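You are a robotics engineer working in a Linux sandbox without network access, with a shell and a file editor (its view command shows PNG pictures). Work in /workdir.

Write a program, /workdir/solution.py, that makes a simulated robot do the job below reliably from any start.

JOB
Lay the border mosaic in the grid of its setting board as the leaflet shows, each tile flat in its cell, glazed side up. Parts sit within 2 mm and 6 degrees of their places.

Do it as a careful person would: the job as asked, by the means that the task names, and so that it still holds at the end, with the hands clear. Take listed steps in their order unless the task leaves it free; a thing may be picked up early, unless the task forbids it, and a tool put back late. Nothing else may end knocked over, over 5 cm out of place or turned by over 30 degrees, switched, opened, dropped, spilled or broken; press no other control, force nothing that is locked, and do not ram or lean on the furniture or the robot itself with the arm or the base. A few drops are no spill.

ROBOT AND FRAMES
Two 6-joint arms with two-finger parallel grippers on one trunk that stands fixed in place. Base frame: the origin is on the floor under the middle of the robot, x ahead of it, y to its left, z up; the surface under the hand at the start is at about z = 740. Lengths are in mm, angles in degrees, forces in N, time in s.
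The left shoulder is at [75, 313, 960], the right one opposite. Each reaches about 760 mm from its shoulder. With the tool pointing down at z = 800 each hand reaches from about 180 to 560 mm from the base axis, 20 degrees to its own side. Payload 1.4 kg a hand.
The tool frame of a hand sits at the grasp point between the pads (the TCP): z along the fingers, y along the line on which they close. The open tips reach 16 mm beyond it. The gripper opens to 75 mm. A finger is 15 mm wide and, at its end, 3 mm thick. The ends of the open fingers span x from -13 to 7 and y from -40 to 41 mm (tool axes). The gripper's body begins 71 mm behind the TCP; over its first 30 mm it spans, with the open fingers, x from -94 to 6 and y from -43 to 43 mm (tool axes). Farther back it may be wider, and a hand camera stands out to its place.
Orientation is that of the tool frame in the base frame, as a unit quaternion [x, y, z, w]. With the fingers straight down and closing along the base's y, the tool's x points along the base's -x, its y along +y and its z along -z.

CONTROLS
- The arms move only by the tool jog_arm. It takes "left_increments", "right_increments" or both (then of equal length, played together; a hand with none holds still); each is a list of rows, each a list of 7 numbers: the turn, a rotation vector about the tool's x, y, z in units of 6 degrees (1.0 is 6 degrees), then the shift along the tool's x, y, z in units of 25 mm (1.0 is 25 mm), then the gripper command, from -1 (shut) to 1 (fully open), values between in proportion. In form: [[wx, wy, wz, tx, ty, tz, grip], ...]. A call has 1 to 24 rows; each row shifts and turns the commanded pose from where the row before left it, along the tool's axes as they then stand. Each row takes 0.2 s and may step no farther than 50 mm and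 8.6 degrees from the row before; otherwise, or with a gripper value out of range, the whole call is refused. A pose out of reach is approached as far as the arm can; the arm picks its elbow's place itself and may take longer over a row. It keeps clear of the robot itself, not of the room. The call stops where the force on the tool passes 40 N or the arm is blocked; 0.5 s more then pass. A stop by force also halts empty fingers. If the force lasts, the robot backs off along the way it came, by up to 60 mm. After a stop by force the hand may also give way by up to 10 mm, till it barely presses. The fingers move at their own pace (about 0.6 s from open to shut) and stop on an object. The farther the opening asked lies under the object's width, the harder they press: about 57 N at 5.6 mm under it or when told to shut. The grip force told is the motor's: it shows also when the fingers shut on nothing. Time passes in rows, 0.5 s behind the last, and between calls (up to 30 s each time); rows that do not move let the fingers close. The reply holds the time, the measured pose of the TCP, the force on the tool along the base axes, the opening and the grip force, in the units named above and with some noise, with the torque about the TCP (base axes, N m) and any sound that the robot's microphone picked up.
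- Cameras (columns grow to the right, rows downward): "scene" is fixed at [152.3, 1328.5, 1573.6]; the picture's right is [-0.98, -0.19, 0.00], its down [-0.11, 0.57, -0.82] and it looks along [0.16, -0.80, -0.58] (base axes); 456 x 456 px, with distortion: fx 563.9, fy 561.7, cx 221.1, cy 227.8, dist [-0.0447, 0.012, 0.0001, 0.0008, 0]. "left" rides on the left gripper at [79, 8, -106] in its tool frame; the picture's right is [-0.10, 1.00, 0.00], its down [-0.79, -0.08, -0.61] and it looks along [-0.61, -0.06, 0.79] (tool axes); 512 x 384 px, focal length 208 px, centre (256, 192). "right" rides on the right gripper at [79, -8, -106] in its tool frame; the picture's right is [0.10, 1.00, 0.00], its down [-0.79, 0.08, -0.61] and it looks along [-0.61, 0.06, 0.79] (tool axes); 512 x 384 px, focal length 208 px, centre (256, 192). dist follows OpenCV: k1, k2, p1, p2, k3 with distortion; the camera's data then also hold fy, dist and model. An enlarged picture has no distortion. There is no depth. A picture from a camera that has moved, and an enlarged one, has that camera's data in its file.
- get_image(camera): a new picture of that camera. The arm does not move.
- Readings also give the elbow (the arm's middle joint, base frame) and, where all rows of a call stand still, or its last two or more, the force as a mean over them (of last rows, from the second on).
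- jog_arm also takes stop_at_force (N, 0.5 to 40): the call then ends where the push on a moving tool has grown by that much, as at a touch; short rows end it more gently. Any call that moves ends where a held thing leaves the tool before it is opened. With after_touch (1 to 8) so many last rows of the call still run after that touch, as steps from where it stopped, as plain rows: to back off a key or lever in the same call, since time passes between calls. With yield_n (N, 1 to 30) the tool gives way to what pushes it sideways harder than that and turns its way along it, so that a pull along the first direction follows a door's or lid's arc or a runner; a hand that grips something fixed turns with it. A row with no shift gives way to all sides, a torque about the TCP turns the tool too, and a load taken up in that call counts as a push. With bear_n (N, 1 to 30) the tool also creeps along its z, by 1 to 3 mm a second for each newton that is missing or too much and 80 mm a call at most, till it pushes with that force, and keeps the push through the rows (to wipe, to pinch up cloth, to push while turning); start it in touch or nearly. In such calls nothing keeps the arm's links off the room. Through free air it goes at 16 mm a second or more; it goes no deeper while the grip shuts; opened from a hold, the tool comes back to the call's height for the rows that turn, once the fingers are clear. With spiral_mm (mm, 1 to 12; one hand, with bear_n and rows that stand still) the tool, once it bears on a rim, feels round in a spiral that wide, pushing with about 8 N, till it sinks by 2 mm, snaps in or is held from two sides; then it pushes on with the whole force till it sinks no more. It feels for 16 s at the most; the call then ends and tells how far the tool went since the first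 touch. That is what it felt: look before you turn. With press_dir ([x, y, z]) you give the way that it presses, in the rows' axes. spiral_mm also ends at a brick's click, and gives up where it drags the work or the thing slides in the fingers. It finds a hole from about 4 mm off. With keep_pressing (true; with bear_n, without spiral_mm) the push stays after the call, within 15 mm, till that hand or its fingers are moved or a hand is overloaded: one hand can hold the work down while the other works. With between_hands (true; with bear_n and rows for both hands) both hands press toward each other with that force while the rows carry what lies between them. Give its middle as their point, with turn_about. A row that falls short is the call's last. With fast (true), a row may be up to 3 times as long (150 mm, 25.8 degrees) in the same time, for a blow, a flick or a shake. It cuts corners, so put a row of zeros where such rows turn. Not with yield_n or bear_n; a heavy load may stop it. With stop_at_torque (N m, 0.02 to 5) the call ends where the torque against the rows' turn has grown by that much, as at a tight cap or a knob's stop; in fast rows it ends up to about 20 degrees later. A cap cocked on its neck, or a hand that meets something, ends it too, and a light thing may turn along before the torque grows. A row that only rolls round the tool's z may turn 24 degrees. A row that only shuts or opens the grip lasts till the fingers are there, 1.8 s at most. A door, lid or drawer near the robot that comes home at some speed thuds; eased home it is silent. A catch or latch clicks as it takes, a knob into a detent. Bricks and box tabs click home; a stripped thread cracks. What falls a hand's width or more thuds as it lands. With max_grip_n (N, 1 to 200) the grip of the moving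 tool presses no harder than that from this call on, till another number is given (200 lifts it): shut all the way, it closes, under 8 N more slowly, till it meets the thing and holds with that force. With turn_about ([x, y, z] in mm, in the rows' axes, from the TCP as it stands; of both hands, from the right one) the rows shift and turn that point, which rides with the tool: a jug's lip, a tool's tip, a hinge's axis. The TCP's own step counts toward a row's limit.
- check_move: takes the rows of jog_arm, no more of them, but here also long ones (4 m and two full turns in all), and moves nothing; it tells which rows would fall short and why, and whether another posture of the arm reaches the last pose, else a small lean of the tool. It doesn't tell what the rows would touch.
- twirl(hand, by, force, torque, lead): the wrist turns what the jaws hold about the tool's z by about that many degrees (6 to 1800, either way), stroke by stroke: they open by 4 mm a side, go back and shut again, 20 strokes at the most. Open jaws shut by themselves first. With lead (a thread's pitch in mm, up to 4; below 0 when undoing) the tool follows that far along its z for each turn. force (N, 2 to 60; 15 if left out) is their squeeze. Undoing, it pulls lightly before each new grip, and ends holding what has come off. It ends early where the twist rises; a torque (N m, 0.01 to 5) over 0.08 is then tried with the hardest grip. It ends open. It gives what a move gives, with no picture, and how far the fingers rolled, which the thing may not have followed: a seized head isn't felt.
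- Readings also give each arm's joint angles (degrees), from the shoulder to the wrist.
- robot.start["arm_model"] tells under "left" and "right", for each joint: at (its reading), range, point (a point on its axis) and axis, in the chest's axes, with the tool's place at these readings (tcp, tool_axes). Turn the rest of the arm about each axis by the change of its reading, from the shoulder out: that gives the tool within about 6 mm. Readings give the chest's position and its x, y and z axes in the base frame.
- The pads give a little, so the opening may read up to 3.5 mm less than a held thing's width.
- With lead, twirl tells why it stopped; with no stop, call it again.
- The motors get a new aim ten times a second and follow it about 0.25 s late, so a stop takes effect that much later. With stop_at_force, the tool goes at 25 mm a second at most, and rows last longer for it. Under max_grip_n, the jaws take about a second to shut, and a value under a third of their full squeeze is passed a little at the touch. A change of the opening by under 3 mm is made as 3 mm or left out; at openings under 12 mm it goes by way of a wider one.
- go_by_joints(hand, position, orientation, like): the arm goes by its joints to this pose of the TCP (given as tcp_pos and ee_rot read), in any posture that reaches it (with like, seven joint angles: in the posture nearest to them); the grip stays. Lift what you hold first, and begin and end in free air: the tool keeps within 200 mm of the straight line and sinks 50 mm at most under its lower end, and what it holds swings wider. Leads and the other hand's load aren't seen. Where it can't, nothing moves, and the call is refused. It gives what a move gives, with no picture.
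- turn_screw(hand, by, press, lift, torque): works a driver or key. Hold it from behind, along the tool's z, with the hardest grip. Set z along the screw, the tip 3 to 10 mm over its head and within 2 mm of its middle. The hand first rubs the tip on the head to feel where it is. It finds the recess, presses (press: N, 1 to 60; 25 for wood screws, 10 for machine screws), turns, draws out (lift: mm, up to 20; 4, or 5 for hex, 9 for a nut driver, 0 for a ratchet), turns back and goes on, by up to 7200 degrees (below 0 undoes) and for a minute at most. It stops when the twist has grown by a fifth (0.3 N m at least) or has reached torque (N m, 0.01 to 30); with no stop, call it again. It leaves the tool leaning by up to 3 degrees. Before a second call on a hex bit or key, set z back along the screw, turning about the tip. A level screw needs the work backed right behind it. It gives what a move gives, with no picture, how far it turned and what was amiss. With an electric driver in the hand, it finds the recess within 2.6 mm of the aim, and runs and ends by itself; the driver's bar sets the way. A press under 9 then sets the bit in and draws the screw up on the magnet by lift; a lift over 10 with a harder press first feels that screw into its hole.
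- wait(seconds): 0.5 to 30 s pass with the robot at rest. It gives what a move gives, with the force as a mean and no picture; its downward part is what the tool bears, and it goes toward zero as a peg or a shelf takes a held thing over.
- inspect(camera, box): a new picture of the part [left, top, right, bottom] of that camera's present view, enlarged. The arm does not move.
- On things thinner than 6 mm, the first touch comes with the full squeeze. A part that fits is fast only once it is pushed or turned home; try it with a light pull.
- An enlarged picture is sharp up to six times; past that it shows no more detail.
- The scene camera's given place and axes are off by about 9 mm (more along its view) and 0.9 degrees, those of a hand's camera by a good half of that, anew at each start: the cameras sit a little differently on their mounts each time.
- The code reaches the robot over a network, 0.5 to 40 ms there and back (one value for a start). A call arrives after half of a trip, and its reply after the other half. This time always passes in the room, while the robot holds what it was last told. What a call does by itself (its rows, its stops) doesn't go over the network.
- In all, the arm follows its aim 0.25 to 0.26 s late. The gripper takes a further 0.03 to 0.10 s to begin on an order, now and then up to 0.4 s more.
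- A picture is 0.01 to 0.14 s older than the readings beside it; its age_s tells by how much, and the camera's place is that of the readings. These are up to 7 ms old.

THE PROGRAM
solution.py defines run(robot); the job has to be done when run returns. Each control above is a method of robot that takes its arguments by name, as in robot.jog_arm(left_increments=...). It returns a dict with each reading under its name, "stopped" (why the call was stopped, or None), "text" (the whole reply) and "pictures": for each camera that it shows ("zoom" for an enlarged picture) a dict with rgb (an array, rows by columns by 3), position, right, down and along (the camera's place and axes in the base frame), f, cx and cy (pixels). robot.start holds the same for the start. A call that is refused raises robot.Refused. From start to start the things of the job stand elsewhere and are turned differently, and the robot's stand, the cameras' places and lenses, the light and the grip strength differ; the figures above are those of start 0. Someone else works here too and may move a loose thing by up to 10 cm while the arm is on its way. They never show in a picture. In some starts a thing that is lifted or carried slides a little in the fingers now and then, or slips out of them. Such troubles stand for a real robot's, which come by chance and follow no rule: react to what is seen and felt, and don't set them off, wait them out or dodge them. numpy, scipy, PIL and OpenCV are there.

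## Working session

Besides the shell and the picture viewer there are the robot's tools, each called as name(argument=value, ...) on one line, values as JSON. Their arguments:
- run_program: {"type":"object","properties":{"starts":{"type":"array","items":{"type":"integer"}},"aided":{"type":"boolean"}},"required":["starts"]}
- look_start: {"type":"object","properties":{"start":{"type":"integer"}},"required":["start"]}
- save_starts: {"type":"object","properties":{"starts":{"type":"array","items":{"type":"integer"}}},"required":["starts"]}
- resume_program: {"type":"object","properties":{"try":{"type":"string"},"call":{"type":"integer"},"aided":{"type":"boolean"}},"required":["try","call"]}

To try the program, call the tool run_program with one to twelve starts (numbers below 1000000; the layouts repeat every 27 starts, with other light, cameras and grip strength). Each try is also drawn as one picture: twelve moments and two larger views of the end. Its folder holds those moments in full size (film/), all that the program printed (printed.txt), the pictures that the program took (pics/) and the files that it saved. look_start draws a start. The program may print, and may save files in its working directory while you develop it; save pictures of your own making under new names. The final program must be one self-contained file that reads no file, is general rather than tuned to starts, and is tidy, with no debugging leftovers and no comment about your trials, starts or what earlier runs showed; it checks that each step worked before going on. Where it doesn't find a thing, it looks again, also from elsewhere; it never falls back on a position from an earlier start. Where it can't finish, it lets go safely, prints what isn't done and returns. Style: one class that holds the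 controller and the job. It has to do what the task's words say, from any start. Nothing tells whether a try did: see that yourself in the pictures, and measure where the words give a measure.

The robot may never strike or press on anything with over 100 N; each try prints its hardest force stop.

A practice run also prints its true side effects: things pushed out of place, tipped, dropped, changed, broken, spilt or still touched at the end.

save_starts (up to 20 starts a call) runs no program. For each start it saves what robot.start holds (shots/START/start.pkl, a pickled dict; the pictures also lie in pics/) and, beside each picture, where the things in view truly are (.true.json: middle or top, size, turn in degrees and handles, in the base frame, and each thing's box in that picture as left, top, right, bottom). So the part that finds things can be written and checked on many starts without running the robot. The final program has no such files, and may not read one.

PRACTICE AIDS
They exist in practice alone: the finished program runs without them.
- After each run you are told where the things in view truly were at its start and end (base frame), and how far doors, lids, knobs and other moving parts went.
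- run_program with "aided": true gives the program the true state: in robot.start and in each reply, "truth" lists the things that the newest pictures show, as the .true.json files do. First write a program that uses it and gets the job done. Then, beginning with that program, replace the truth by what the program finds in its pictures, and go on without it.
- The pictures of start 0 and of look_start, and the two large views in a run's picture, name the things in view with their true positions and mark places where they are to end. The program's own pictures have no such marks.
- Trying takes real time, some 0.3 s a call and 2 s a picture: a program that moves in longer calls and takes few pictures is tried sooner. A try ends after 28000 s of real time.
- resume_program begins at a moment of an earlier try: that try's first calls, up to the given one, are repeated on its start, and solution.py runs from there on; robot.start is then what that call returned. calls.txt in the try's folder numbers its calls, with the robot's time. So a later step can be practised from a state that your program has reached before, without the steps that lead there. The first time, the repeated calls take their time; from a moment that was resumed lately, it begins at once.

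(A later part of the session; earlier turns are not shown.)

```bash
cd /workdir && wc -l src/*.py && cat src/a_geom.py && cat build.sh && cat dev/dbg.py && cat dev/full.py
```

```text
   221 src/a_geom.py
   429 src/b_vision.py
   218 src/c_arm.py
  1055 src/d_ctrl.py
  1923 total
"""Lays the border mosaic into the grid of its setting board.

Lengths are in mm and angles in degrees. Poses are 4 x 4 matrices. The frame of a tile sits in the
middle of its underside; that of the board in the middle of its grid, with x along it and z up.
"""
from contextlib import suppress
from itertools import groupby, product
from types import SimpleNamespace as Record

import cv2
import numpy as np
from numpy.linalg import inv, norm
from scipy.ndimage import gaussian_filter1d, map_coordinates, maximum_filter1d
from scipy.optimize import least_squares, linprog
from scipy.spatial.transform import Rotation


# ------------------------------------------------------------------------------------ geometry

def pose(rotation=np.eye(3), position=(0, 0, 0)):
    matrix = np.eye(4)
    matrix[:3, :3], matrix[:3, 3] = rotation, np.ravel(position)
    return matrix


def shift(x=0, y=0, z=0):
    return pose(position=(x, y, z))


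def turn(axis, angle):
    c, s = np.cos(np.radians(angle)), np.sin(np.radians(angle))
    i, j = {"x": (1, 2), "y": (2, 0), "z": (0, 1)}[axis]
    matrix = np.eye(4)
    matrix[i, i], matrix[i, j], matrix[j, i], matrix[j, j] = c, -s, s, c
    return matrix


def to_vector(matrix):
    """A pose as its position and rotation vector."""
    return np.r_[matrix[:3, 3], Rotation.from_matrix(matrix[:3, :3]).as_rotvec(degrees=True)]


def from_vector(vector):
    return pose(cv2.Rodrigues(np.radians(vector[3:]))[0], vector[:3])


def apply(matrix, points):
    return np.asarray(points) @ matrix[:3, :3].T + matrix[:3, 3]


def unit(vectors):
    return vectors / (norm(vectors, axis=-1, keepdims=True) + 1e-12)


def heading(vector):
    return np.degrees(np.arctan2(vector[1], vector[0]))


def slope(matrix):
    """The angle between a frame's z and the vertical."""
    return np.degrees(np.arccos(np.clip(matrix[2, 2], -1, 1)))


def level(matrix, z):
    """The frame laid flat at height z."""
    return shift(*matrix[:2, 3], z) @ turn("z", heading(matrix[:, 0]))


def at_height(points, z):
    return np.c_[points, np.full(len(points), z)]


def outward(outline):
    """The outward normals of the sides of a counter-clockwise outline."""
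    along = unit(np.roll(outline, -1, 0) - outline)
    return np.c_[along[:, 1], -along[:, 0]]


def inset(outline, margin):
    after = outward(outline)
    before = np.roll(after, 1, 0)
    return outline - margin * (before + after) / (1 + (before * after).sum(1))[:, None]


def round_about(outline, count):
    """So many points on each side of an outline."""
    return np.linspace(outline, np.roll(outline, 1, 0), count, endpoint=False).reshape(-1, 2)


def prism(outline, bottom, top):
    return np.r_[at_height(outline, bottom), at_height(outline, top)]


def rectangle(length, width):
    return np.array([[-1, -1], [1, -1], [1, 1], [-1, 1]]) * [length / 2, width / 2]


def project(view, points):
    """The pixels of points that are given in the camera's frame."""
    return view.centre + view.f * points[..., :2] / np.maximum(points[..., 2:], 1)


def backproject(view, eye, pixels, z):
    """Where the rays through these pixels meet the height z."""
    rays = at_height((np.reshape(pixels, (-1, 2)) - view.centre) / view.f, 1) @ eye[:3, :3].T
    return eye[:3, 3] + rays * ((z - eye[2, 3]) / np.minimum(rays[:, 2], -1e-3))[:, None]


def sample(channel, pixels):
    return map_coordinates(channel, [pixels[..., 1] - 0.5, pixels[..., 0] - 0.5], order=1, mode="nearest")


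def in_picture(view, pixels, margin):
    return ((pixels > margin) & (pixels < np.array(view.rgb.shape[1::-1]) - margin)).all(-1)


# ------------------------------------------------------------------------------------ the mosaic

JOINT, RIB_WIDTH, RIB_CREST, RIB_HEIGHT, BOARD_THICKNESS = 3.0, 2.0, 0.7, 4.0, 22.0
GRID, BOARD = (282.0, 97.0), (322.0, 137.0)
BISCUIT, INLAY = 2.5, 0.5  # the height of a tile's unglazed foot, and the size of a lozenge's inlay
SETTLING = 0.8  # the floor of the cells lies so far under the board's frame


def make_shape(name, colour, rings, outline, turns):
    """A tile as it lies on one of its faces: rings round its body, and the outline that it covers."""
    return Record(name=name, colour=colour, rings=rings, outline=outline, turns=turns, stripe=None,
                  height=rings[..., 2].max(), radius=norm(outline, axis=1).max(), foot=at_height(outline, 0),
                  rim=at_height(round_about(outline, 6), 0))


def turned_over(kind, side, angle):
    """A tile rolled over one of its sides by 90 or 180 degrees; from the pose tipped it falls a quarter turn back."""
    rings = apply(turn("x", -angle) @ turn("z", 90 - heading(outward(kind.outline)[side])), kind.rings)
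    low, high = rings.min((0, 1)), rings.max((0, 1))
    if angle == 90:
        rings = rings - np.r_[(low + high)[:2] / 2, low[2]]
        shape = make_shape(kind.name + " on its side", kind.colour, rings, rectangle(*(high - low)[:2]), (0,))
        shape.stripe = np.linspace(*(rings[0] + rings[1])[np.argsort(rings[0, :, 2])[-2:]] / 2, 24)[2:-2]
    else:
        rings = rings - [0, 0, low[2]]
        shape = make_shape(kind.name + " upside down", "yellow", rings, rings[0, ::-1, :2], kind.turns)
    roll = turn("x", heading([shape.height / 2, -shape.outline[:, 1].min()]) + 11)
    shape.upright, shape.tipped = kind, shift(z=-apply(roll, rings)[..., 2].min()) @ roll
    return shape


def tile_kind(name, colour, cell, side, height=11.0, bevel=0.8, turns=(0, 180)):
    """A kind of tile, from the middle lines of the ribs round its cell and a side on which it can stand."""
    cell = np.array(cell, float)
    outline = inset(cell, JOINT / 2)
    moments = cv2.moments(outline.astype(np.float32))
    middle = np.array([moments["m10"], moments["m01"]]) / moments["m00"]
    outline = outline - middle
    rings = np.array([at_height(inset(outline, margin), z) for margin, z in
                      ((0, 0), (0, BISCUIT), (0, height - bevel), (0.3 * bevel, height - 0.3 * bevel),
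                       (bevel, height))])
    kind = make_shape(name, colour, rings, outline, turns)
    kind.cell, kind.middle, kind.upright = cell - middle, middle, kind
    kind.shapes = [kind, turned_over(kind, side, 90), turned_over(kind, side, 180)]
    return kind


LOZENGE = tile_kind("lozenge", "black", [(24, 0), (0, 33.5), (-24, 0), (0, -33.5)], 0)
WHITE = tile_kind("white corner", "white", [(24, 0), (0, -33.5), (38, -33.5), (38, 0)], 2, turns=(0,))
YELLOW = tile_kind("yellow corner", "yellow", [(24, 0), (38, 0), (38, 33.5), (0, 33.5)], 1, turns=(0,))
WIDE = tile_kind("wide bar", "blue", rectangle(27, 67), 1)
NARROW = tile_kind("narrow bar", "grey", rectangle(19, 67), 1)
PENCIL = tile_kind("pencil", "black", rectangle(141, 15), 0, height=14.0, bevel=4.0)

# The leaflet's steps in their order: the kind of tile, and x, y and turn of each of its cells.
STEPS = [(LOZENGE, [(-76, 0, 0), (65, 0, 0)]),
         (WHITE, list(product((-76, 65), [0], (0, 180)))),
         (YELLOW, list(product((-76, 65), [0], (0, 180)))),
         (WIDE, [(-127.5, 0, 0), (13.5, 0, 0)]),
         (NARROW, [(-28.5, 0, 0), (-9.5, 0, 0), (112.5, 0, 0), (131.5, 0, 0)]),
         (PENCIL, list(product((-70.5, 70.5), (-41, 41), [0])))]
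KINDS = [kind for kind, _ in STEPS]


def make_cells():
    return [Record(kind=kind, pose=shift(x, y) @ turn("z", angle) @ shift(*kind.middle), tile=None,
                   seated=False, rubs=0) for kind, places in STEPS for x, y, angle in places]


def nearest_turn(kind, place, tile):
    """Of the poses in which a tile covers the same place, the one nearest to the pose tile."""
    return min((place @ turn("z", angle) for angle in kind.turns),
               key=lambda option: norm(to_vector(inv(tile) @ option)[3:]))


def perches(kind):
    """The poses, in its cell's frame, in which a tile lies with one of its sides on a rib."""
    for normal in outward(kind.outline):
        depths, facing = kind.outline @ normal, turn("z", heading(normal))
        tilt = turn("y", -np.degrees(np.arcsin(RIB_HEIGHT / np.ptp(depths))))
        yield facing @ shift(depths.min() + 2.5, 0, -SETTLING) @ tilt @ shift(-depths.min()) @ inv(facing)


def rib_samples():
    """Points on the middle lines of the ribs, away from crossings, and the ribs' directions."""
    points, directions = [], []
    for cell in make_cells():
        corners = apply(cell.pose, at_height(cell.kind.cell, RIB_HEIGHT / 4))
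        for a, b in zip(corners, np.roll(corners, -1, 0)):
            for distance in np.arange(0, norm(b - a), 0.5):
                points.append(a + unit(b - a) * distance)
                directions.append(unit(b - a))
    points, directions = np.array(points), np.array(directions)
    free, kept = np.ones(len(points), bool), []
    for i in range(len(points)):
        if free[i]:
            distance = norm(points - points[i], axis=1)
            if (abs(directions[distance < 4] @ directions[i]) > 0.99).all():
                kept.append(i)
                free &= distance > 2.4
    return points[kept], directions[kept]


RIB_POINTS, RIB_DIRECTIONS = rib_samples()

#!/bin/bash
cd /workdir; cat src/[a-y]_*.py dev/dbg.py "$@" > solution.py; python3 -m pyflakes solution.py 2>/dev/null; python3 -c "import solution"

import pickle, time, builtins
np.set_printoptions(precision=2,suppress=True,linewidth=200)
NOTES=[];TRUTH={}
class Spy:
    def __init__(s,r): s.r=r;s.start=r.start;s.Refused=r.Refused;s.n=0;s.t=0;s.last=None;s.truth=r.start.get('truth')
    def __getattr__(s,name):
        def f(**k):
            s.n+=1;r=getattr(s.r,name)(**k);s.t=r.get('time_s',s.t);s.last=r
            if r.get('truth'): s.truth=r['truth']
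            if r.get('stopped') or 'short by' in r.get('text','') or 'sound' in r.get('text','').lower(): log('  !',name,r.get('stopped'),r['text'][-250:].replace('\n',' | '))
            NOTES.append(dict(tag='call',n=s.n,name=name,args=k,reply={a:b for a,b in r.items() if a!='pictures'}))
            return r
        return f
SPY=None;LINES=[]
def log(*a):
    LINES.append(f'{SPY.n:4d} {SPY.t:6.1f} '+' '.join(f'{x:.2f}' if isinstance(x,float) else str(x) for x in a))
def _pack(b):
    if isinstance(b,Record) and hasattr(b,'rgb'): return dict(n=b.n,side=b.arm.side,f=b.f,centre=b.centre,read=b.read,width=b.width,errors=b.arm.errors.copy(),eye=b.eye)
    if isinstance(b,Record) and hasattr(b,'rings'): return b.name
    if isinstance(b,list): return [_pack(x) for x in b]
    return b
def note(tag,**k): NOTES.append(dict(tag=tag,n=SPY.n,**{a:_pack(b) for a,b in k.items()}))
_snap=MosaicSetter.snap
def snap(self,*a,**k):
    v=_snap(self,*a,**k);v.n=SPY.n;return v
MosaicSetter.snap=snap
def run(robot):
    global SPY
    SPY=Spy(robot);t=time.time();c=time.process_time()
    try: main(SPY)
    except Exception:
        import traceback;log(traceback.format_exc());print(traceback.format_exc()[-600:])
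    finally:
        st={a:b for a,b in SPY.start.items() if a!='pictures'};st['pictures']={a:{k:v for k,v in b.items() if k!='rgb'} for a,b in SPY.start['pictures'].items()}
        pickle.dump(dict(start=st,notes=NOTES,states=STATES),open('notes.pkl','wb'));open('log.txt','w').write('\n'.join(LINES)+'\n')
        print('calls',SPY.n,'sim',SPY.t,'real',round(time.time()-t),'cpu',round(time.process_time()-c))
def STATE(m): return dict(board=m.board.copy(),map=m.map,relief=m.relief.astype(np.float16),cells=[c.tile for c in m.cells],tiles=[(t.kind.name,t.pose) for t in m.tiles],colours=[getattr(a,'table_colour',None) for a in m.arms])
_advance=MosaicSetter.advance
import io,zlib
_IDS={id(s):('shape',s.name) for k in KINDS for s in k.shapes};_IDS.update({id(g):('grasp',n,i) for n,G in GRASPS.items() for i,g in enumerate(G)})
class _P(pickle.Pickler):
    def persistent_id(s,o): return _IDS.get(id(o))
class _U(pickle.Unpickler):
    def persistent_load(s,p): return next(x for k in KINDS for x in k.shapes if x.name==p[1]) if p[0]=='shape' else GRASPS[p[1]][p[2]]
STATES={}
def dump(m):
    b=io.BytesIO();_P(b).dump({k:v for k,v in m.__dict__.items() if k not in('robot','board_views')});STATES[SPY.n]=zlib.compress(b.getvalue())
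def restore(robot,run,n):
    d=pickle.load(open(f'/workdir/runs/{run}/notes.pkl','rb'));st=d['start']
    for p in st['pictures'].values(): p['rgb']=np.zeros((384,512,3),np.uint8)
    robot.start=st;robot.n=n;m=MosaicSetter(robot);m.__dict__.update(_U(io.BytesIO(zlib.decompress(d['states'][n]))).load());m.prepare=lambda:None;return m
def advance(self,kind):
    if 'prepare' in self.__dict__: del self.prepare
    dump(self);log('-- advance',kind.name)
    try: _advance(self,kind)
    except (Trouble,self.robot.Refused) as e:
        log('TROUBLE',type(e).__name__,e);raise
    finally: open('log.txt','w').write('\n'.join(LINES)+'\n')
MosaicSetter.advance=advance
def truth_near(p):
    if not SPY.truth: return None
    T=SPY.truth['things'] if isinstance(SPY.truth,dict) else SPY.truth
    t=min(T,key=lambda t:norm(np.array(t['centre'][:2])-p[:2]));return (t['name'],t['centre'],t['yaw'],t['tilt'],t['foot_top_z'])
_take_in=MosaicSetter.take_in
def take_in(self,tile,eye):
    log('   truth',truth_near(tile.pose[:3,3]));_take_in(self,tile,eye)
MosaicSetter.take_in=take_in
def full(robot,m=None):
    m=m or MosaicSetter(robot)
    try: m.run()
    finally:
        txt='\n'.join(LINES)
        print({k:txt.count(k) for k in ('TILE','FERRY','DRAG','RELEASE','SEAT','TROUBLE','slipped','SEARCH','DOUBT')})
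def is_start(robot,x,y): return norm(np.array(robot.start['left_tcp_pos'][:2])-[x,y])<2
def quick(robot):
    m=MosaicSetter(robot);m.find_board()
    away = heading(m.board[:, 1] * np.sign(m.board[:2, 1] @ (m.board[:2, 3] - m.layer.base[:2])))
    m.map = shift(*m.board[:2, 3], m.table_z) @ turn("z", away) @ shift(*[-MAP_SIZE * MAP_STEP / 2] * 2)
    m.learn_arm(m.layer,8);m.survey(lambda:False);return m
def with_drops(chance,seed,limit=1e9):
    rng=np.random.default_rng(seed);_travel=MosaicSetter.travel;last=[False]
    def travel(self,arm,goal,*a):
        if SPY.n>limit: raise SystemError('limit')
        if arm.load and not last[0] and arm.load.kind is arm.load.kind.upright and rng.random()<chance(arm.load.kind):
            steps=steps_through(arm,self.route(arm,goal),30,8.4);k=int(len(steps)*(1-rng.random()**2*.8))
            self.jog(arm,steps[:max(k-2,1)]);kind=arm.load.kind
            arm.opening=min(arm.width+8,75);SPY.jog_arm(**rows_for(arm,steps[max(k-2,1):k+1]));arm.opening=0
            r=SPY.jog_arm(**rows_for(arm,[np.eye(4)]));last[0]=True
            log('DROP',kind.name,tip_of(true_tool(arm,read_pose(r,arm.side))),'in board',apply(inv(self.board),tip_of(true_tool(arm,read_pose(r,arm.side)))))
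            self.take_readings(arm,r)
        if arm.load: last[0]=False
        _travel(self,arm,goal,*a)
    MosaicSetter.travel=travel
def main(robot): full(robot)
```

```bash
cd /workdir && sed -n 1,420p src/b_vision.py
```

```text
# ------------------------------------------------------------------------------------ fitting

def hidden_by(kind, tile, eye, points):
    """Which points lie behind or in a tile, seen from the point eye."""
    local = inv(tile)
    eye, rays = apply(local, eye), apply(local, points) - apply(local, eye)
    sides = outward(kind.outline)
    normals = np.r_[at_height(sides, 0), [[0, 0, 1], [0, 0, -1]]]
    limits = np.r_[(sides * kind.outline).sum(1), kind.height, 0]
    speed = rays @ normals.T + 1e-12
    when = (limits - normals @ eye) / speed
    enter, leave = np.where(speed < 0, when, 0).max(1), np.where(speed > 0, when, 1).min(1)
    return enter < np.minimum(leave, 1)


def across(view, seen, points, directions):
    """For points on lines of a thing: pixels, the lines' directions and normals, pixels per mm."""
    local = apply(seen, points)
    pixels = project(view, local)
    along = unit(project(view, apply(seen, points + 0.1 * directions)) - pixels)
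    return pixels, along, along[:, ::-1] * [-1, 1], view.f / np.maximum(local[:, 2], 1)


def pixel_jacobian(view, seen, points, normals):
    """How far the points' pixels go along the normals as the thing moves in its own frame."""
    local = apply(seen, points)
    pull = np.c_[normals, -(normals * local[:, :2]).sum(1) / local[:, 2]] * view.f / local[:, 2:] @ seen[:3, :3]
    return np.c_[pull, np.radians(np.cross(points, pull))]


def adjust(view, seen, points, normals, targets, noise, prior, spread):
    """Moves a thing's pose in the camera till its points lie on the lines found; also gives the misses in pixels."""
    stiffness = np.diag(1 / np.square(spread))
    for _ in range(4):
        miss = targets - (project(view, apply(seen, points)) * normals).sum(1)
        jacobian = pixel_jacobian(view, seen, points, normals)
        weight = 1 / noise ** 2 / (1 + (miss / noise) ** 2) ** 2
        pull = jacobian.T @ (miss * weight) + stiffness @ to_vector(inv(seen) @ prior)
        seen = seen @ from_vector(np.linalg.solve(jacobian.T @ (jacobian * weight[:, None]) + stiffness, pull))
    return seen, miss


def orange(view):
    return (view.rgb[..., 0] - view.rgb[..., 1]) / (view.rgb[..., 0] + 25) > 0.15


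def rib_middles(profile, offsets):
    """In profiles across ribs: the offsets of their middles, and which profiles show one."""
    redness = profile[0] - profile[1]
    floor = np.percentile(redness, 15, axis=1, keepdims=True)
    peak = redness.max(1, keepdims=True) - floor
    mass = np.clip((redness - floor) / (peak + 1e-3) - 0.25, 0, 0.4)
    return (mass * offsets).sum(1) / (mass.sum(1) + 1e-9), (peak[:, 0] > 15) & (mass[:, 0] + mass[:, -1] == 0)


def brinks(profile, offsets):
    """In profiles out of the faces of tiles: the offsets at which they darken most, and which profiles do so."""
    fall = -gaussian_filter1d(profile[1] + profile[2], 1.0, axis=1, order=1, mode="nearest")
    mass = np.maximum(fall - 0.7 * fall.max(1, keepdims=True), 0)
    mass *= abs(np.arange(fall.shape[1]) - fall.argmax(1)[:, None]) < 4
    return (mass * offsets).sum(1) / (mass.sum(1) + 1e-9), (fall.max(1) > 3) & (mass[:, 0] + mass[:, -1] == 0)


def fit_board(view, seen, spread, reaches, visible=slice(None), pivot=(0, 0, 0), rims=np.zeros((2, 0, 3))):
    """Refines the board's pose in the camera on its ribs and the rims of laid tiles, searching ever less far."""
    points, directions = RIB_POINTS[visible], RIB_DIRECTIONS[visible]
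    sight = inv(seen)[:3, 3] - points
    steepness = sight[:, 2] / (abs(np.cross(directions, sight)[:, 2]) + 1e-6)
    middle = np.maximum(RIB_HEIGHT / 2 - (RIB_WIDTH - RIB_CREST) / 4 * steepness, RIB_HEIGHT / 4)
    points, directions = np.r_[np.c_[points[:, :2], middle], rims[0]] - pivot, np.r_[directions, rims[1]]
    is_rib = np.arange(len(points)) < len(middle)
    prior = seen = seen @ shift(*pivot)
    for reach in reaches:
        pixels, along, normals, scale = across(view, seen, points, directions)
        offsets = np.linspace(-1, 1, 41) * ((reach + 1.0 + is_rib) * scale + 1.5)[:, None]
        line = pixels[:, None] + offsets[..., None] * normals[:, None]
        profile = [sum(sample(view.rgb[..., c], line + (k * scale[:, None] * along)[:, None])
                       for k in (-0.7, 0, 0.7)) / 3 for c in range(3)]
        places, good = np.where(is_rib, rib_middles(profile, offsets), brinks(profile, offsets))
        shown = in_picture(view, pixels, 6)
        good = shown & (good > 0)
        if good.sum() < 8:
            return None
        targets, noise = (pixels * normals).sum(1) + places, (0.25 * reach + 0.15 * ~is_rib) * scale + 0.1
        seen, miss = adjust(view, seen, points[good], normals[good], targets[good], noise[good], prior, spread)
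    matched = (abs(miss) < 0.25 * scale[good] + 0.15).sum()
    return Record(pose=seen @ shift(*-np.array(pivot)), matched=matched, share=matched / shown.sum())


def search_ribs(view, seen, reach):
    """The board's pose in the camera, from a guess that may be off by reach."""
    distance = cv2.distanceTransform((~orange(view)).astype(np.uint8), cv2.DIST_L2, 3)
    steps = np.arange(-reach, reach + 1, 2.0)
    moves = at_height(np.array(list(product(steps, steps))), 0)
    guesses = []
    for angle, z in product((-4, -2, 0, 2, 4), (-reach / 2, 0, reach / 2)):
        turned = seen @ turn("z", angle) @ shift(z=z)
        local = apply(turned, RIB_POINTS[::4] + moves[:, None])
        pixels = project(view, local)
        near = np.maximum(1 - sample(distance, pixels) * local[..., 2] / view.f / 3, 0)
        scores = (near * in_picture(view, pixels, 0)).sum(1)
        guesses.append((scores.max(), turned @ shift(*moves[scores.argmax()])))
    guesses.sort(key=lambda guess: -guess[0])
    fits = [fit_board(view, guess, [10, 10, 10, 3, 3, 3], (4, 4, 3, 3, 2, 1.5, 1, 1)) for _, guess in guesses[:3]]
    return max(filter(None, fits), key=lambda fit: fit.matched, default=None)


def grid_pixels(view):
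    """The pixels of the largest orange thing in a picture."""
    mask = orange(view)
    count, labels = cv2.connectedComponents(cv2.dilate(mask.astype(np.uint8), np.ones((5, 5))))
    rows, columns = np.nonzero(mask & (labels == np.bincount(labels[mask], minlength=count).argmax()))
    return np.c_[columns, rows] + 0.5


def find_grid(view, eye, z):
    """The board's pose in a camera that sees all four corners of the grid."""
    pixels = grid_pixels(view)
    if len(pixels) < 200:
        return None
    points = backproject(view, eye, pixels, z)[:, :2]
    _, size, angle = cv2.minAreaRect(points.astype(np.float32))
    lens = np.array([[view.f, 0, view.centre[0]], [0, view.f, view.centre[1]], [0, 0, 1]])
    fits = []
    for flip in (0, 180):
        local = points @ turn("z", angle + flip + 90 * (size[1] > size[0]))[:2, :2]
        corners = pixels[(local @ rectangle(2, 2).T).argmax(0)]
        model = at_height(rectangle(*GRID), RIB_HEIGHT / 2)
        _, rotation, position = cv2.solvePnP(model, corners, lens, None, flags=cv2.SOLVEPNP_SQPNP)
        fits.append(search_ribs(view, pose(cv2.Rodrigues(rotation)[0], position), 6))
    best = max(filter(None, fits), key=lambda fit: fit.matched, default=None)
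    return best if best and best.matched > 0.7 * len(RIB_POINTS) else None


def finger_apex(view, near, radius):
    """The pixel of the end of the dark finger that reaches up to within radius of the pixel near."""
    brightness = cv2.GaussianBlur(view.rgb.max(2), (0, 0), 0.8)
    height, width = brightness.shape
    left, right = np.clip([near[0] - radius, near[0] + radius], 0, width).astype(int)
    top, bottom = np.clip([near[1] - radius, near[1] + 2 * radius], 0, height).astype(int)
    patch = brightness[top:bottom, left:right]
    limit = (np.percentile(patch[-10:], 5) + np.median(patch[:len(patch) // 3])) / 2
    count, labels = cv2.connectedComponents((patch < limit).astype(np.uint8))
    finger = labels == 1 + np.bincount(labels[-1], minlength=count + 1)[1:].argmax()
    rows, columns = np.nonzero(finger)
    if len(rows) < 100 or rows.min() == 0:
        return None
    end = rows < rows.min() + 0.008 * view.f
    return np.array([left + columns[end].mean(), top + rows[end].mean()]) + 0.5


def tile_edges(kind, view, seen):
    """Middles, directions and half lengths of short pieces of the edges that a camera sees of a tile."""
    eye, rings, edges = inv(seen)[:3, 3], kind.rings, []
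    rise = np.diff(rings, axis=0)
    facing = (unit(np.cross(np.roll(rings[1:], -1, 1) - rings[1:], rise)) * unit(eye - rings[1:])).sum(2)
    for i, j in zip(range(4), (1, 2, 3, 0)):
        pixels, _, normals, _ = across(view, seen, rings[:, [i, j]].mean(1), unit(rings[:, j] - rings[:, i]))
        faces = np.r_[(rings[0, 0] - eye) @ rise[0, 0], facing[:, i], (eye - rings[-1, 0]) @ rise[0, 0]] > 0
        places = []
        for ring, place, shown in zip(rings, pixels @ normals[0], faces[:-1] | faces[1:]):
            if shown and all(abs(place - other) > 2.5 for other in places):
                places.append(place)
                edges.append((ring[i], ring[j]))
        if max(facing[0, i], facing[0, j]) > 0.1:
            edges.append((rings[0, j], rings[2, j]))
        if kind is LOZENGE:
            edges.append(tuple(at_height(kind.outline[[i, j]] * INLAY, kind.height)))
    return short_pieces(edges)


def short_pieces(edges):
    pieces = []
    for a, b in edges:
        count = int(np.ceil(norm(b - a) / 5))
        half = (norm(b - a) - 1) / count / 2
        pieces += [(*(a + unit(b - a) * (0.5 + (2 * k + 1) * half)), *unit(b - a), half) for k in range(count)]
    pieces = np.reshape(pieces, (-1, 7))
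    return pieces[:, :3], pieces[:, 3:6], pieces[:, 6]


def edge_candidates(view, seen, points, directions, halves, reach):
    """The strongest steps in colour across each piece of an edge: offsets in pixels and strengths."""
    _, _, normals, scale = across(view, seen, points, directions)
    spread = np.linspace(-0.85, 0.85, 7)[:, None, None] * halves[:, None] * directions
    offsets = np.arange(-1, 1, 0.5 / (reach * scale.max() + 3)) * (reach * scale.max() + 3)
    line = project(view, apply(seen, points + spread))[:, :, None] + offsets[:, None] * normals[:, None]
    profile = np.stack([sample(view.rgb[..., c], line).mean(0) for c in range(3)], -1)
    step = 2 * gaussian_filter1d(profile, 1.6, axis=1, order=1, mode="nearest")
    step = np.sqrt((step ** 2).mean(-1) + 4 * step.var(-1))
    before, middle, after = step[:, :-2], step[:, 1:-1], step[:, 2:]
    peaks = np.where((middle > before) & (middle >= after), middle, 0)
    places = offsets[1:-1] + 0.25 * (before - after) / np.minimum(before - 2 * middle + after, -1e-6)
    halo = peaks < 0.3 * maximum_filter1d(peaks, 15, axis=1)
    peaks = np.where(halo, 0, peaks)
    best = np.argsort(-peaks, axis=1)[:, :8]
    peaks = np.take_along_axis(peaks, best, 1)
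    return np.take_along_axis(places, best, 1), peaks ** 2 / (peaks ** 2 + 9)


def edge_evidence(view, kind, tile, spread, neighbours, floor):
    """For the edges of a tile in one view: how they move with its pose, and the steps in colour near them."""
    seen = inv(view.eye) @ tile
    points, directions, halves = tile_edges(kind, view, seen)
    pixels, places = project(view, apply(seen, points)), apply(tile, points)
    usable = in_picture(view, pixels, 8) & (sample(view.blocked, pixels) == 0) & (places[:, 2] > floor)
    for other, place in neighbours:
        usable &= ~hidden_by(other, place, view.eye[:3, 3], places)
    if not usable.any():
        return None
    points, directions, halves = points[usable], directions[usable], halves[usable]
    _, _, normals, scale = across(view, seen, points, directions)
    jacobian = pixel_jacobian(view, seen, points, normals)
    reach = 0.6 + 2.2 * (norm(jacobian @ spread.T, axis=1) / scale).max()
    return jacobian, scale, *edge_candidates(view, seen, points, directions, halves, reach)


def likely_errors(tile, frame, sizes):
    """Shifts along and turns about the axes of a frame, as rows in the tile's own frame."""
    return np.diag(sizes) @ np.kron(np.eye(2), frame[:3, :3].T @ tile[:3, :3])


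def errors_in_view(view, tile, aside, depth, tilt):
    """How a tile's pose may be off when it stems from matching its outline in this view."""
    ray = apply(inv(tile), view.eye[:3, 3])
    return np.r_[np.diag([aside, aside, 0.3, tilt, tilt, 2.5]), [[*(depth * ray / ray[2]), 0, 0, 0]]]


def fit_tile(views, kind, prior, spread, neighbours=(), floor=-np.inf):
    """A tile's pose from its edges above the floor in some views; the rows of spread are the prior's errors."""
    tile, random, stiffness = prior, np.random.default_rng(0), inv(spread.T @ spread)
    for share, starts in ((1.0, 200), (0.4, 60), (0.1, 10), (0.0, 1)):
        evidence = list(filter(None, (edge_evidence(view, kind, tile, share * spread, neighbours, floor)
                                      for view in views)))
        if sum(len(part[0]) for part in evidence) < 8:
            return Record(pose=prior, score=0)
        jacobian, scale, places, strength = map(np.concatenate, zip(*evidence))
        home = to_vector(inv(tile) @ prior)
        trials = random.normal(size=(starts, len(spread))) @ spread * share * np.linspace(0, 1.2, starts)[:, None]
        for blur in np.geomspace(0.14 + 0.5 * share, 0.12, 8):
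            noise = np.hypot(blur * scale, 0.3)
            miss = places - (trials @ jacobian.T)[..., None]
            match = strength * np.exp(-0.5 * (miss / noise[:, None]) ** 2)
            weight = match / (match.sum(2, keepdims=True) + 0.25) / noise[:, None] ** 2
            system = np.einsum("sn,ni,nj->sij", weight.sum(2), jacobian, jacobian, optimize=True) + stiffness
            pull = (weight * miss).sum(2) @ jacobian + (home - trials) @ stiffness
            trials = trials + np.linalg.solve(system, pull[..., None])[..., 0]
        support = match.max(2).sum(1)
        best = (support - 0.5 * ((trials - home) @ stiffness * (trials - home)).sum(1)).argmax()
        tile = tile @ from_vector(trials[best])
    return Record(pose=tile, score=support[best] / len(scale))


def slide_to_ends(views, kind, tile, reach, neighbours=(), floor=-np.inf):
    """A pencil looks the same all along: how far it has to slide lengthwise for its ends to show best."""
    def support(move):
        evidence = (edge_evidence(view, kind, tile @ shift(move), np.zeros((1, 6)), neighbours, floor) for view in views)
        total = -abs(move) / reach - 1.5 * (abs(move) > 1)
        for jacobian, scale, places, strength in filter(None, evidence):
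            match = (strength * np.exp(-0.5 * (places / (0.5 * scale[:, None])) ** 2)).max(1)
            total += (match - 0.3) @ (abs(jacobian[:, 0]) > 0.2 * scale)
        return total

    if DEBUG is not None: DEBUG[:] = [support(m) for m in range(-reach, reach + 1)]  # debug
    move = max(range(-reach, reach + 1), key=support) if kind.upright is PENCIL else 0
    return move if abs(move) > 1 else 0


DEBUG = None  # debug


# ------------------------------------------------------------------------------------ colours

# For each surface, against the table round it: log(G/R), log(G/B), and the range of log(G).
SURFACES = {"table": (0, 0, -0.45, 0.4), "board": (-0.09, -0.10, -0.45, 0.05), "rib": (-0.6, 0.35, -1.0, 0.0),
            "white": (-0.08, -0.11, 0.15, 0.9), "yellow": (-0.18, 0.15, -0.1, 0.6), "blue": (0.07, -0.29, -0.3, 0.4),
            "grey": (-0.03, -0.145, -0.4, 0.1), "black": (-0.07, -0.13, -3.0, -0.55)}


def log_colours(rgb, blur):
    red, green, blue = np.log(cv2.GaussianBlur(rgb, (0, 0), blur) + 4).transpose(2, 0, 1)
    return np.dstack([green - red, green - blue, green])


def table_colour(rgb, blocked):
    """The table's colour in a camera: a set step greener than the grey of the fingers."""
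    colours = log_colours(rgb, 1.5)
    guess = np.median(colours[blocked > 0], axis=0) + [0.09, 0.10, 0]
    for _ in range(3):
        alike = (norm(colours[..., :2] - guess[:2], axis=2) < 0.04) & (blocked == 0)
        guess = np.median(colours[alike], axis=0) if alike.sum() > 2000 else guess
    return guess


def local_level(view, brightness, ground):
    """The brightness of the ground round each pixel."""
    usual = np.median(brightness[ground]) if ground.any() else 0
    lit = np.dstack([ground * (brightness - usual), ground]).astype(np.float32)
    small = cv2.resize(lit, None, fx=0.125, fy=0.125, interpolation=cv2.INTER_AREA)
    light, weight = cv2.resize(cv2.GaussianBlur(small, (0, 0), view.f / 80), ground.shape[::-1]).transpose(2, 0, 1)
    return usual + light / (weight + 0.01)


def classify(view, board, taken):
    """A mask for each kind of surface, in the light that the table or the board shows where no tile has taken it."""
    colours = log_colours(view.rgb, 0.7 * np.sqrt(view.f / 208)) - view.arm.table_colour.astype(np.float32)
    misfits = [(colours[..., 0] - a) ** 2 + (colours[..., 1] - b) ** 2 for a, b, _, _ in SURFACES.values()]
    brightness, shown = colours[..., 2], view.blocked == 0
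    on_table = local_level(view, brightness, (misfits[0] < 0.04 ** 2) & shown & ~board)
    ground = bare = board & shown & ~taken
    if bare.any():
        ground = bare & (misfits[1] < 0.05 ** 2) & (abs(brightness - np.median(brightness[bare])) < 0.15)
    for _ in range(3 if bare.any() else 1):
        light = brightness - np.where(board & ground.any(), local_level(view, brightness, ground) + 0.12, on_table)
        nearest = np.argmin([misfit + ((light - np.clip(light, *surface[2:])) / 3) ** 2
                             for misfit, surface in zip(misfits, SURFACES.values())], axis=0)
        masks = {name: (nearest == i) & shown for i, name in enumerate(SURFACES)}
        ground = masks["board"] & bare
    return masks


def silhouette(view, points):
    """The pixels that the hull of some points covers."""
    mask = np.zeros(view.rgb.shape[:2], np.uint8)
    local = apply(inv(view.eye), points)
    if (local[:, 2] > 10).sum() > 2:
        cv2.fillConvexPoly(mask, cv2.convexHull(np.int32(project(view, local[local[:, 2] > 10]))), 1)
    return mask > 0


def cover(view, kind, tile, margin):
    """The pixels that a tile with a margin covers."""
    return silhouette(view, apply(tile, prism(inset(kind.outline, -margin), 0, kind.height)))


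def colour_share(view, masks, kind, tile):
    """How much of what a picture shows of a tile's upper face has the colour that it should have."""
    top = kind.rings[-1] if kind.stripe is None else kind.rings.reshape(-1, 3)
    face = silhouette(view, apply(tile, top)) & (view.blocked == 0)
    return masks[kind.colour][face].mean() if face.any() else 1


def stripe_merit(view, masks, kind, tile):
    """How far the unglazed stripe that a tile on its side has to show speaks for or against it."""
    if kind.stripe is None:
        return 0
    return 0.2 * sample(masks["yellow"].astype(float), project(view, apply(inv(view.eye) @ tile, kind.stripe))).mean() - 0.12


def from_above(view, image, origin, size, step):
    """An image as seen from straight above, on a raster that starts at the frame origin."""
    lens = np.array([[view.f, 0, view.centre[0] - 0.5], [0, view.f, view.centre[1] - 0.5], [0, 0, 1]])
    warp = lens @ (inv(view.eye) @ origin)[:3, [0, 1, 3]] * [step, step, 1]
    flat = cv2.warpPerspective(image.astype(np.float32), warp, size, flags=cv2.INTER_LINEAR | cv2.WARP_INVERSE_MAP)
    return flat * (warp[2, 0] * np.arange(size[0]) + warp[2, 1] * np.arange(size[1])[:, None] + warp[2, 2] > 0)


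def match_tile(view, evidence, colour, kind, near, reach):
    """The flat pose within reach of the point near in which a tile best fits the evidence.

    That is 1 where a pixel shows a thing, -1 where it shows the ground, and 0 where it tells nothing.
    """
    step = 1.5
    half = int((kind.radius + 18) / step)
    middle = half + int(reach / step)
    origin, size = shift(*near) @ shift(-middle * step, -middle * step, kind.height), (2 * middle + 1,) * 2
    evidence, colour = (from_above(view, image, origin, size, step) for image in (evidence, colour))
    eye = view.eye[:3, 3] - near

    def stamp(points):
        image = np.zeros((2 * half + 1,) * 2, np.uint8)
        hull = cv2.convexHull(np.int32((points / step + half) * 16))
        return cv2.fillConvexPoly(image, hull, 1, shift=4).astype(np.float32)

    best = Record(score=-2)
    for angle in np.arange(0, 360 / len(kind.turns), 150 / kind.radius):
        body = apply(turn("z", angle), kind.rings[1:] if kind.stripe is None else kind.rings).reshape(-1, 3)
        whole = stamp((eye + (body - eye) * (kind.height - eye[2]) / (body[:, 2:] - eye[2]))[:, :2])
        top = inset(kind.outline, 1.5 + (kind is PENCIL)) @ turn("z", -angle)[:2, :2]
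        face = stamp(top) if kind.stripe is None else cv2.erode(whole, np.ones((3, 3)))
        ring = cv2.dilate(whole, np.ones((7, 7))) - whole
        scores = cv2.matchTemplate(evidence, face / face.sum() - ring / ring.sum(), cv2.TM_CCORR) / 2
        row, column = np.unravel_index(scores.argmax(), scores.shape)
        if scores.max() > best.score:
            place = apply(origin, [(column + half) * step, (row + half) * step, -kind.height])
            share = (colour[row:row + 2 * half + 1, column:column + 2 * half + 1] * face).sum() / face.sum()
            best = Record(kind=kind, score=scores.max(), pose=shift(*place) @ turn("z", angle), colour=share)
    return best


def overlap(first, second):
    """The area that two tiles share, seen from above."""
    outlines = [apply(tile.pose, tile.kind.foot)[:, :2].astype(np.float32) for tile in (first, second)]
    return cv2.intersectConvexConvex(*outlines)[0]


def find_tiles(view, masks, ignored, z):
    """The tiles that lie flat on the table at height z and show nearly whole in a picture."""
    things = ~masks["table"] & (view.blocked == 0) & ~ignored
    evidence = things.astype(np.float32) - masks["table"]
    count, labels = cv2.connectedComponents(things.astype(np.uint8))
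    found = []
    for label in np.flatnonzero(np.bincount(labels.ravel(), minlength=count)[1:] > 20) + 1:
        rows, columns = np.nonzero(labels == label)
        points = backproject(view, view.eye, np.c_[columns, rows] + 0.5, z + 8)
        middle = np.r_[points[:, :2].mean(0), z]
        distance, extent = norm(middle - view.eye[:3, 3]), norm(points - middle, axis=1).max()
        if distance > 1.9 * (view.eye[2, 3] - z) or not 15 < extent < 150:
            continue
        for kind in KINDS:
            if extent > 0.6 * kind.radius and masks[kind.colour][rows, columns].mean() > 0.1:
                tile = match_tile(view, evidence, masks[kind.colour], kind, middle, max(extent - kind.radius, 0) + 12)
                shown = share_in_view(view, tile)
                tile.range = distance * (1 if shown == 1 else 2)
                if tile.score > 0.72 and tile.colour > 0.25 and shown > 0.7:
                    found.append(tile)
    kept = []
    for tile in sorted(found, key=lambda tile: -tile.score - 0.3 * tile.colour):
        if all(overlap(tile, other) < 100 for other in kept):
```

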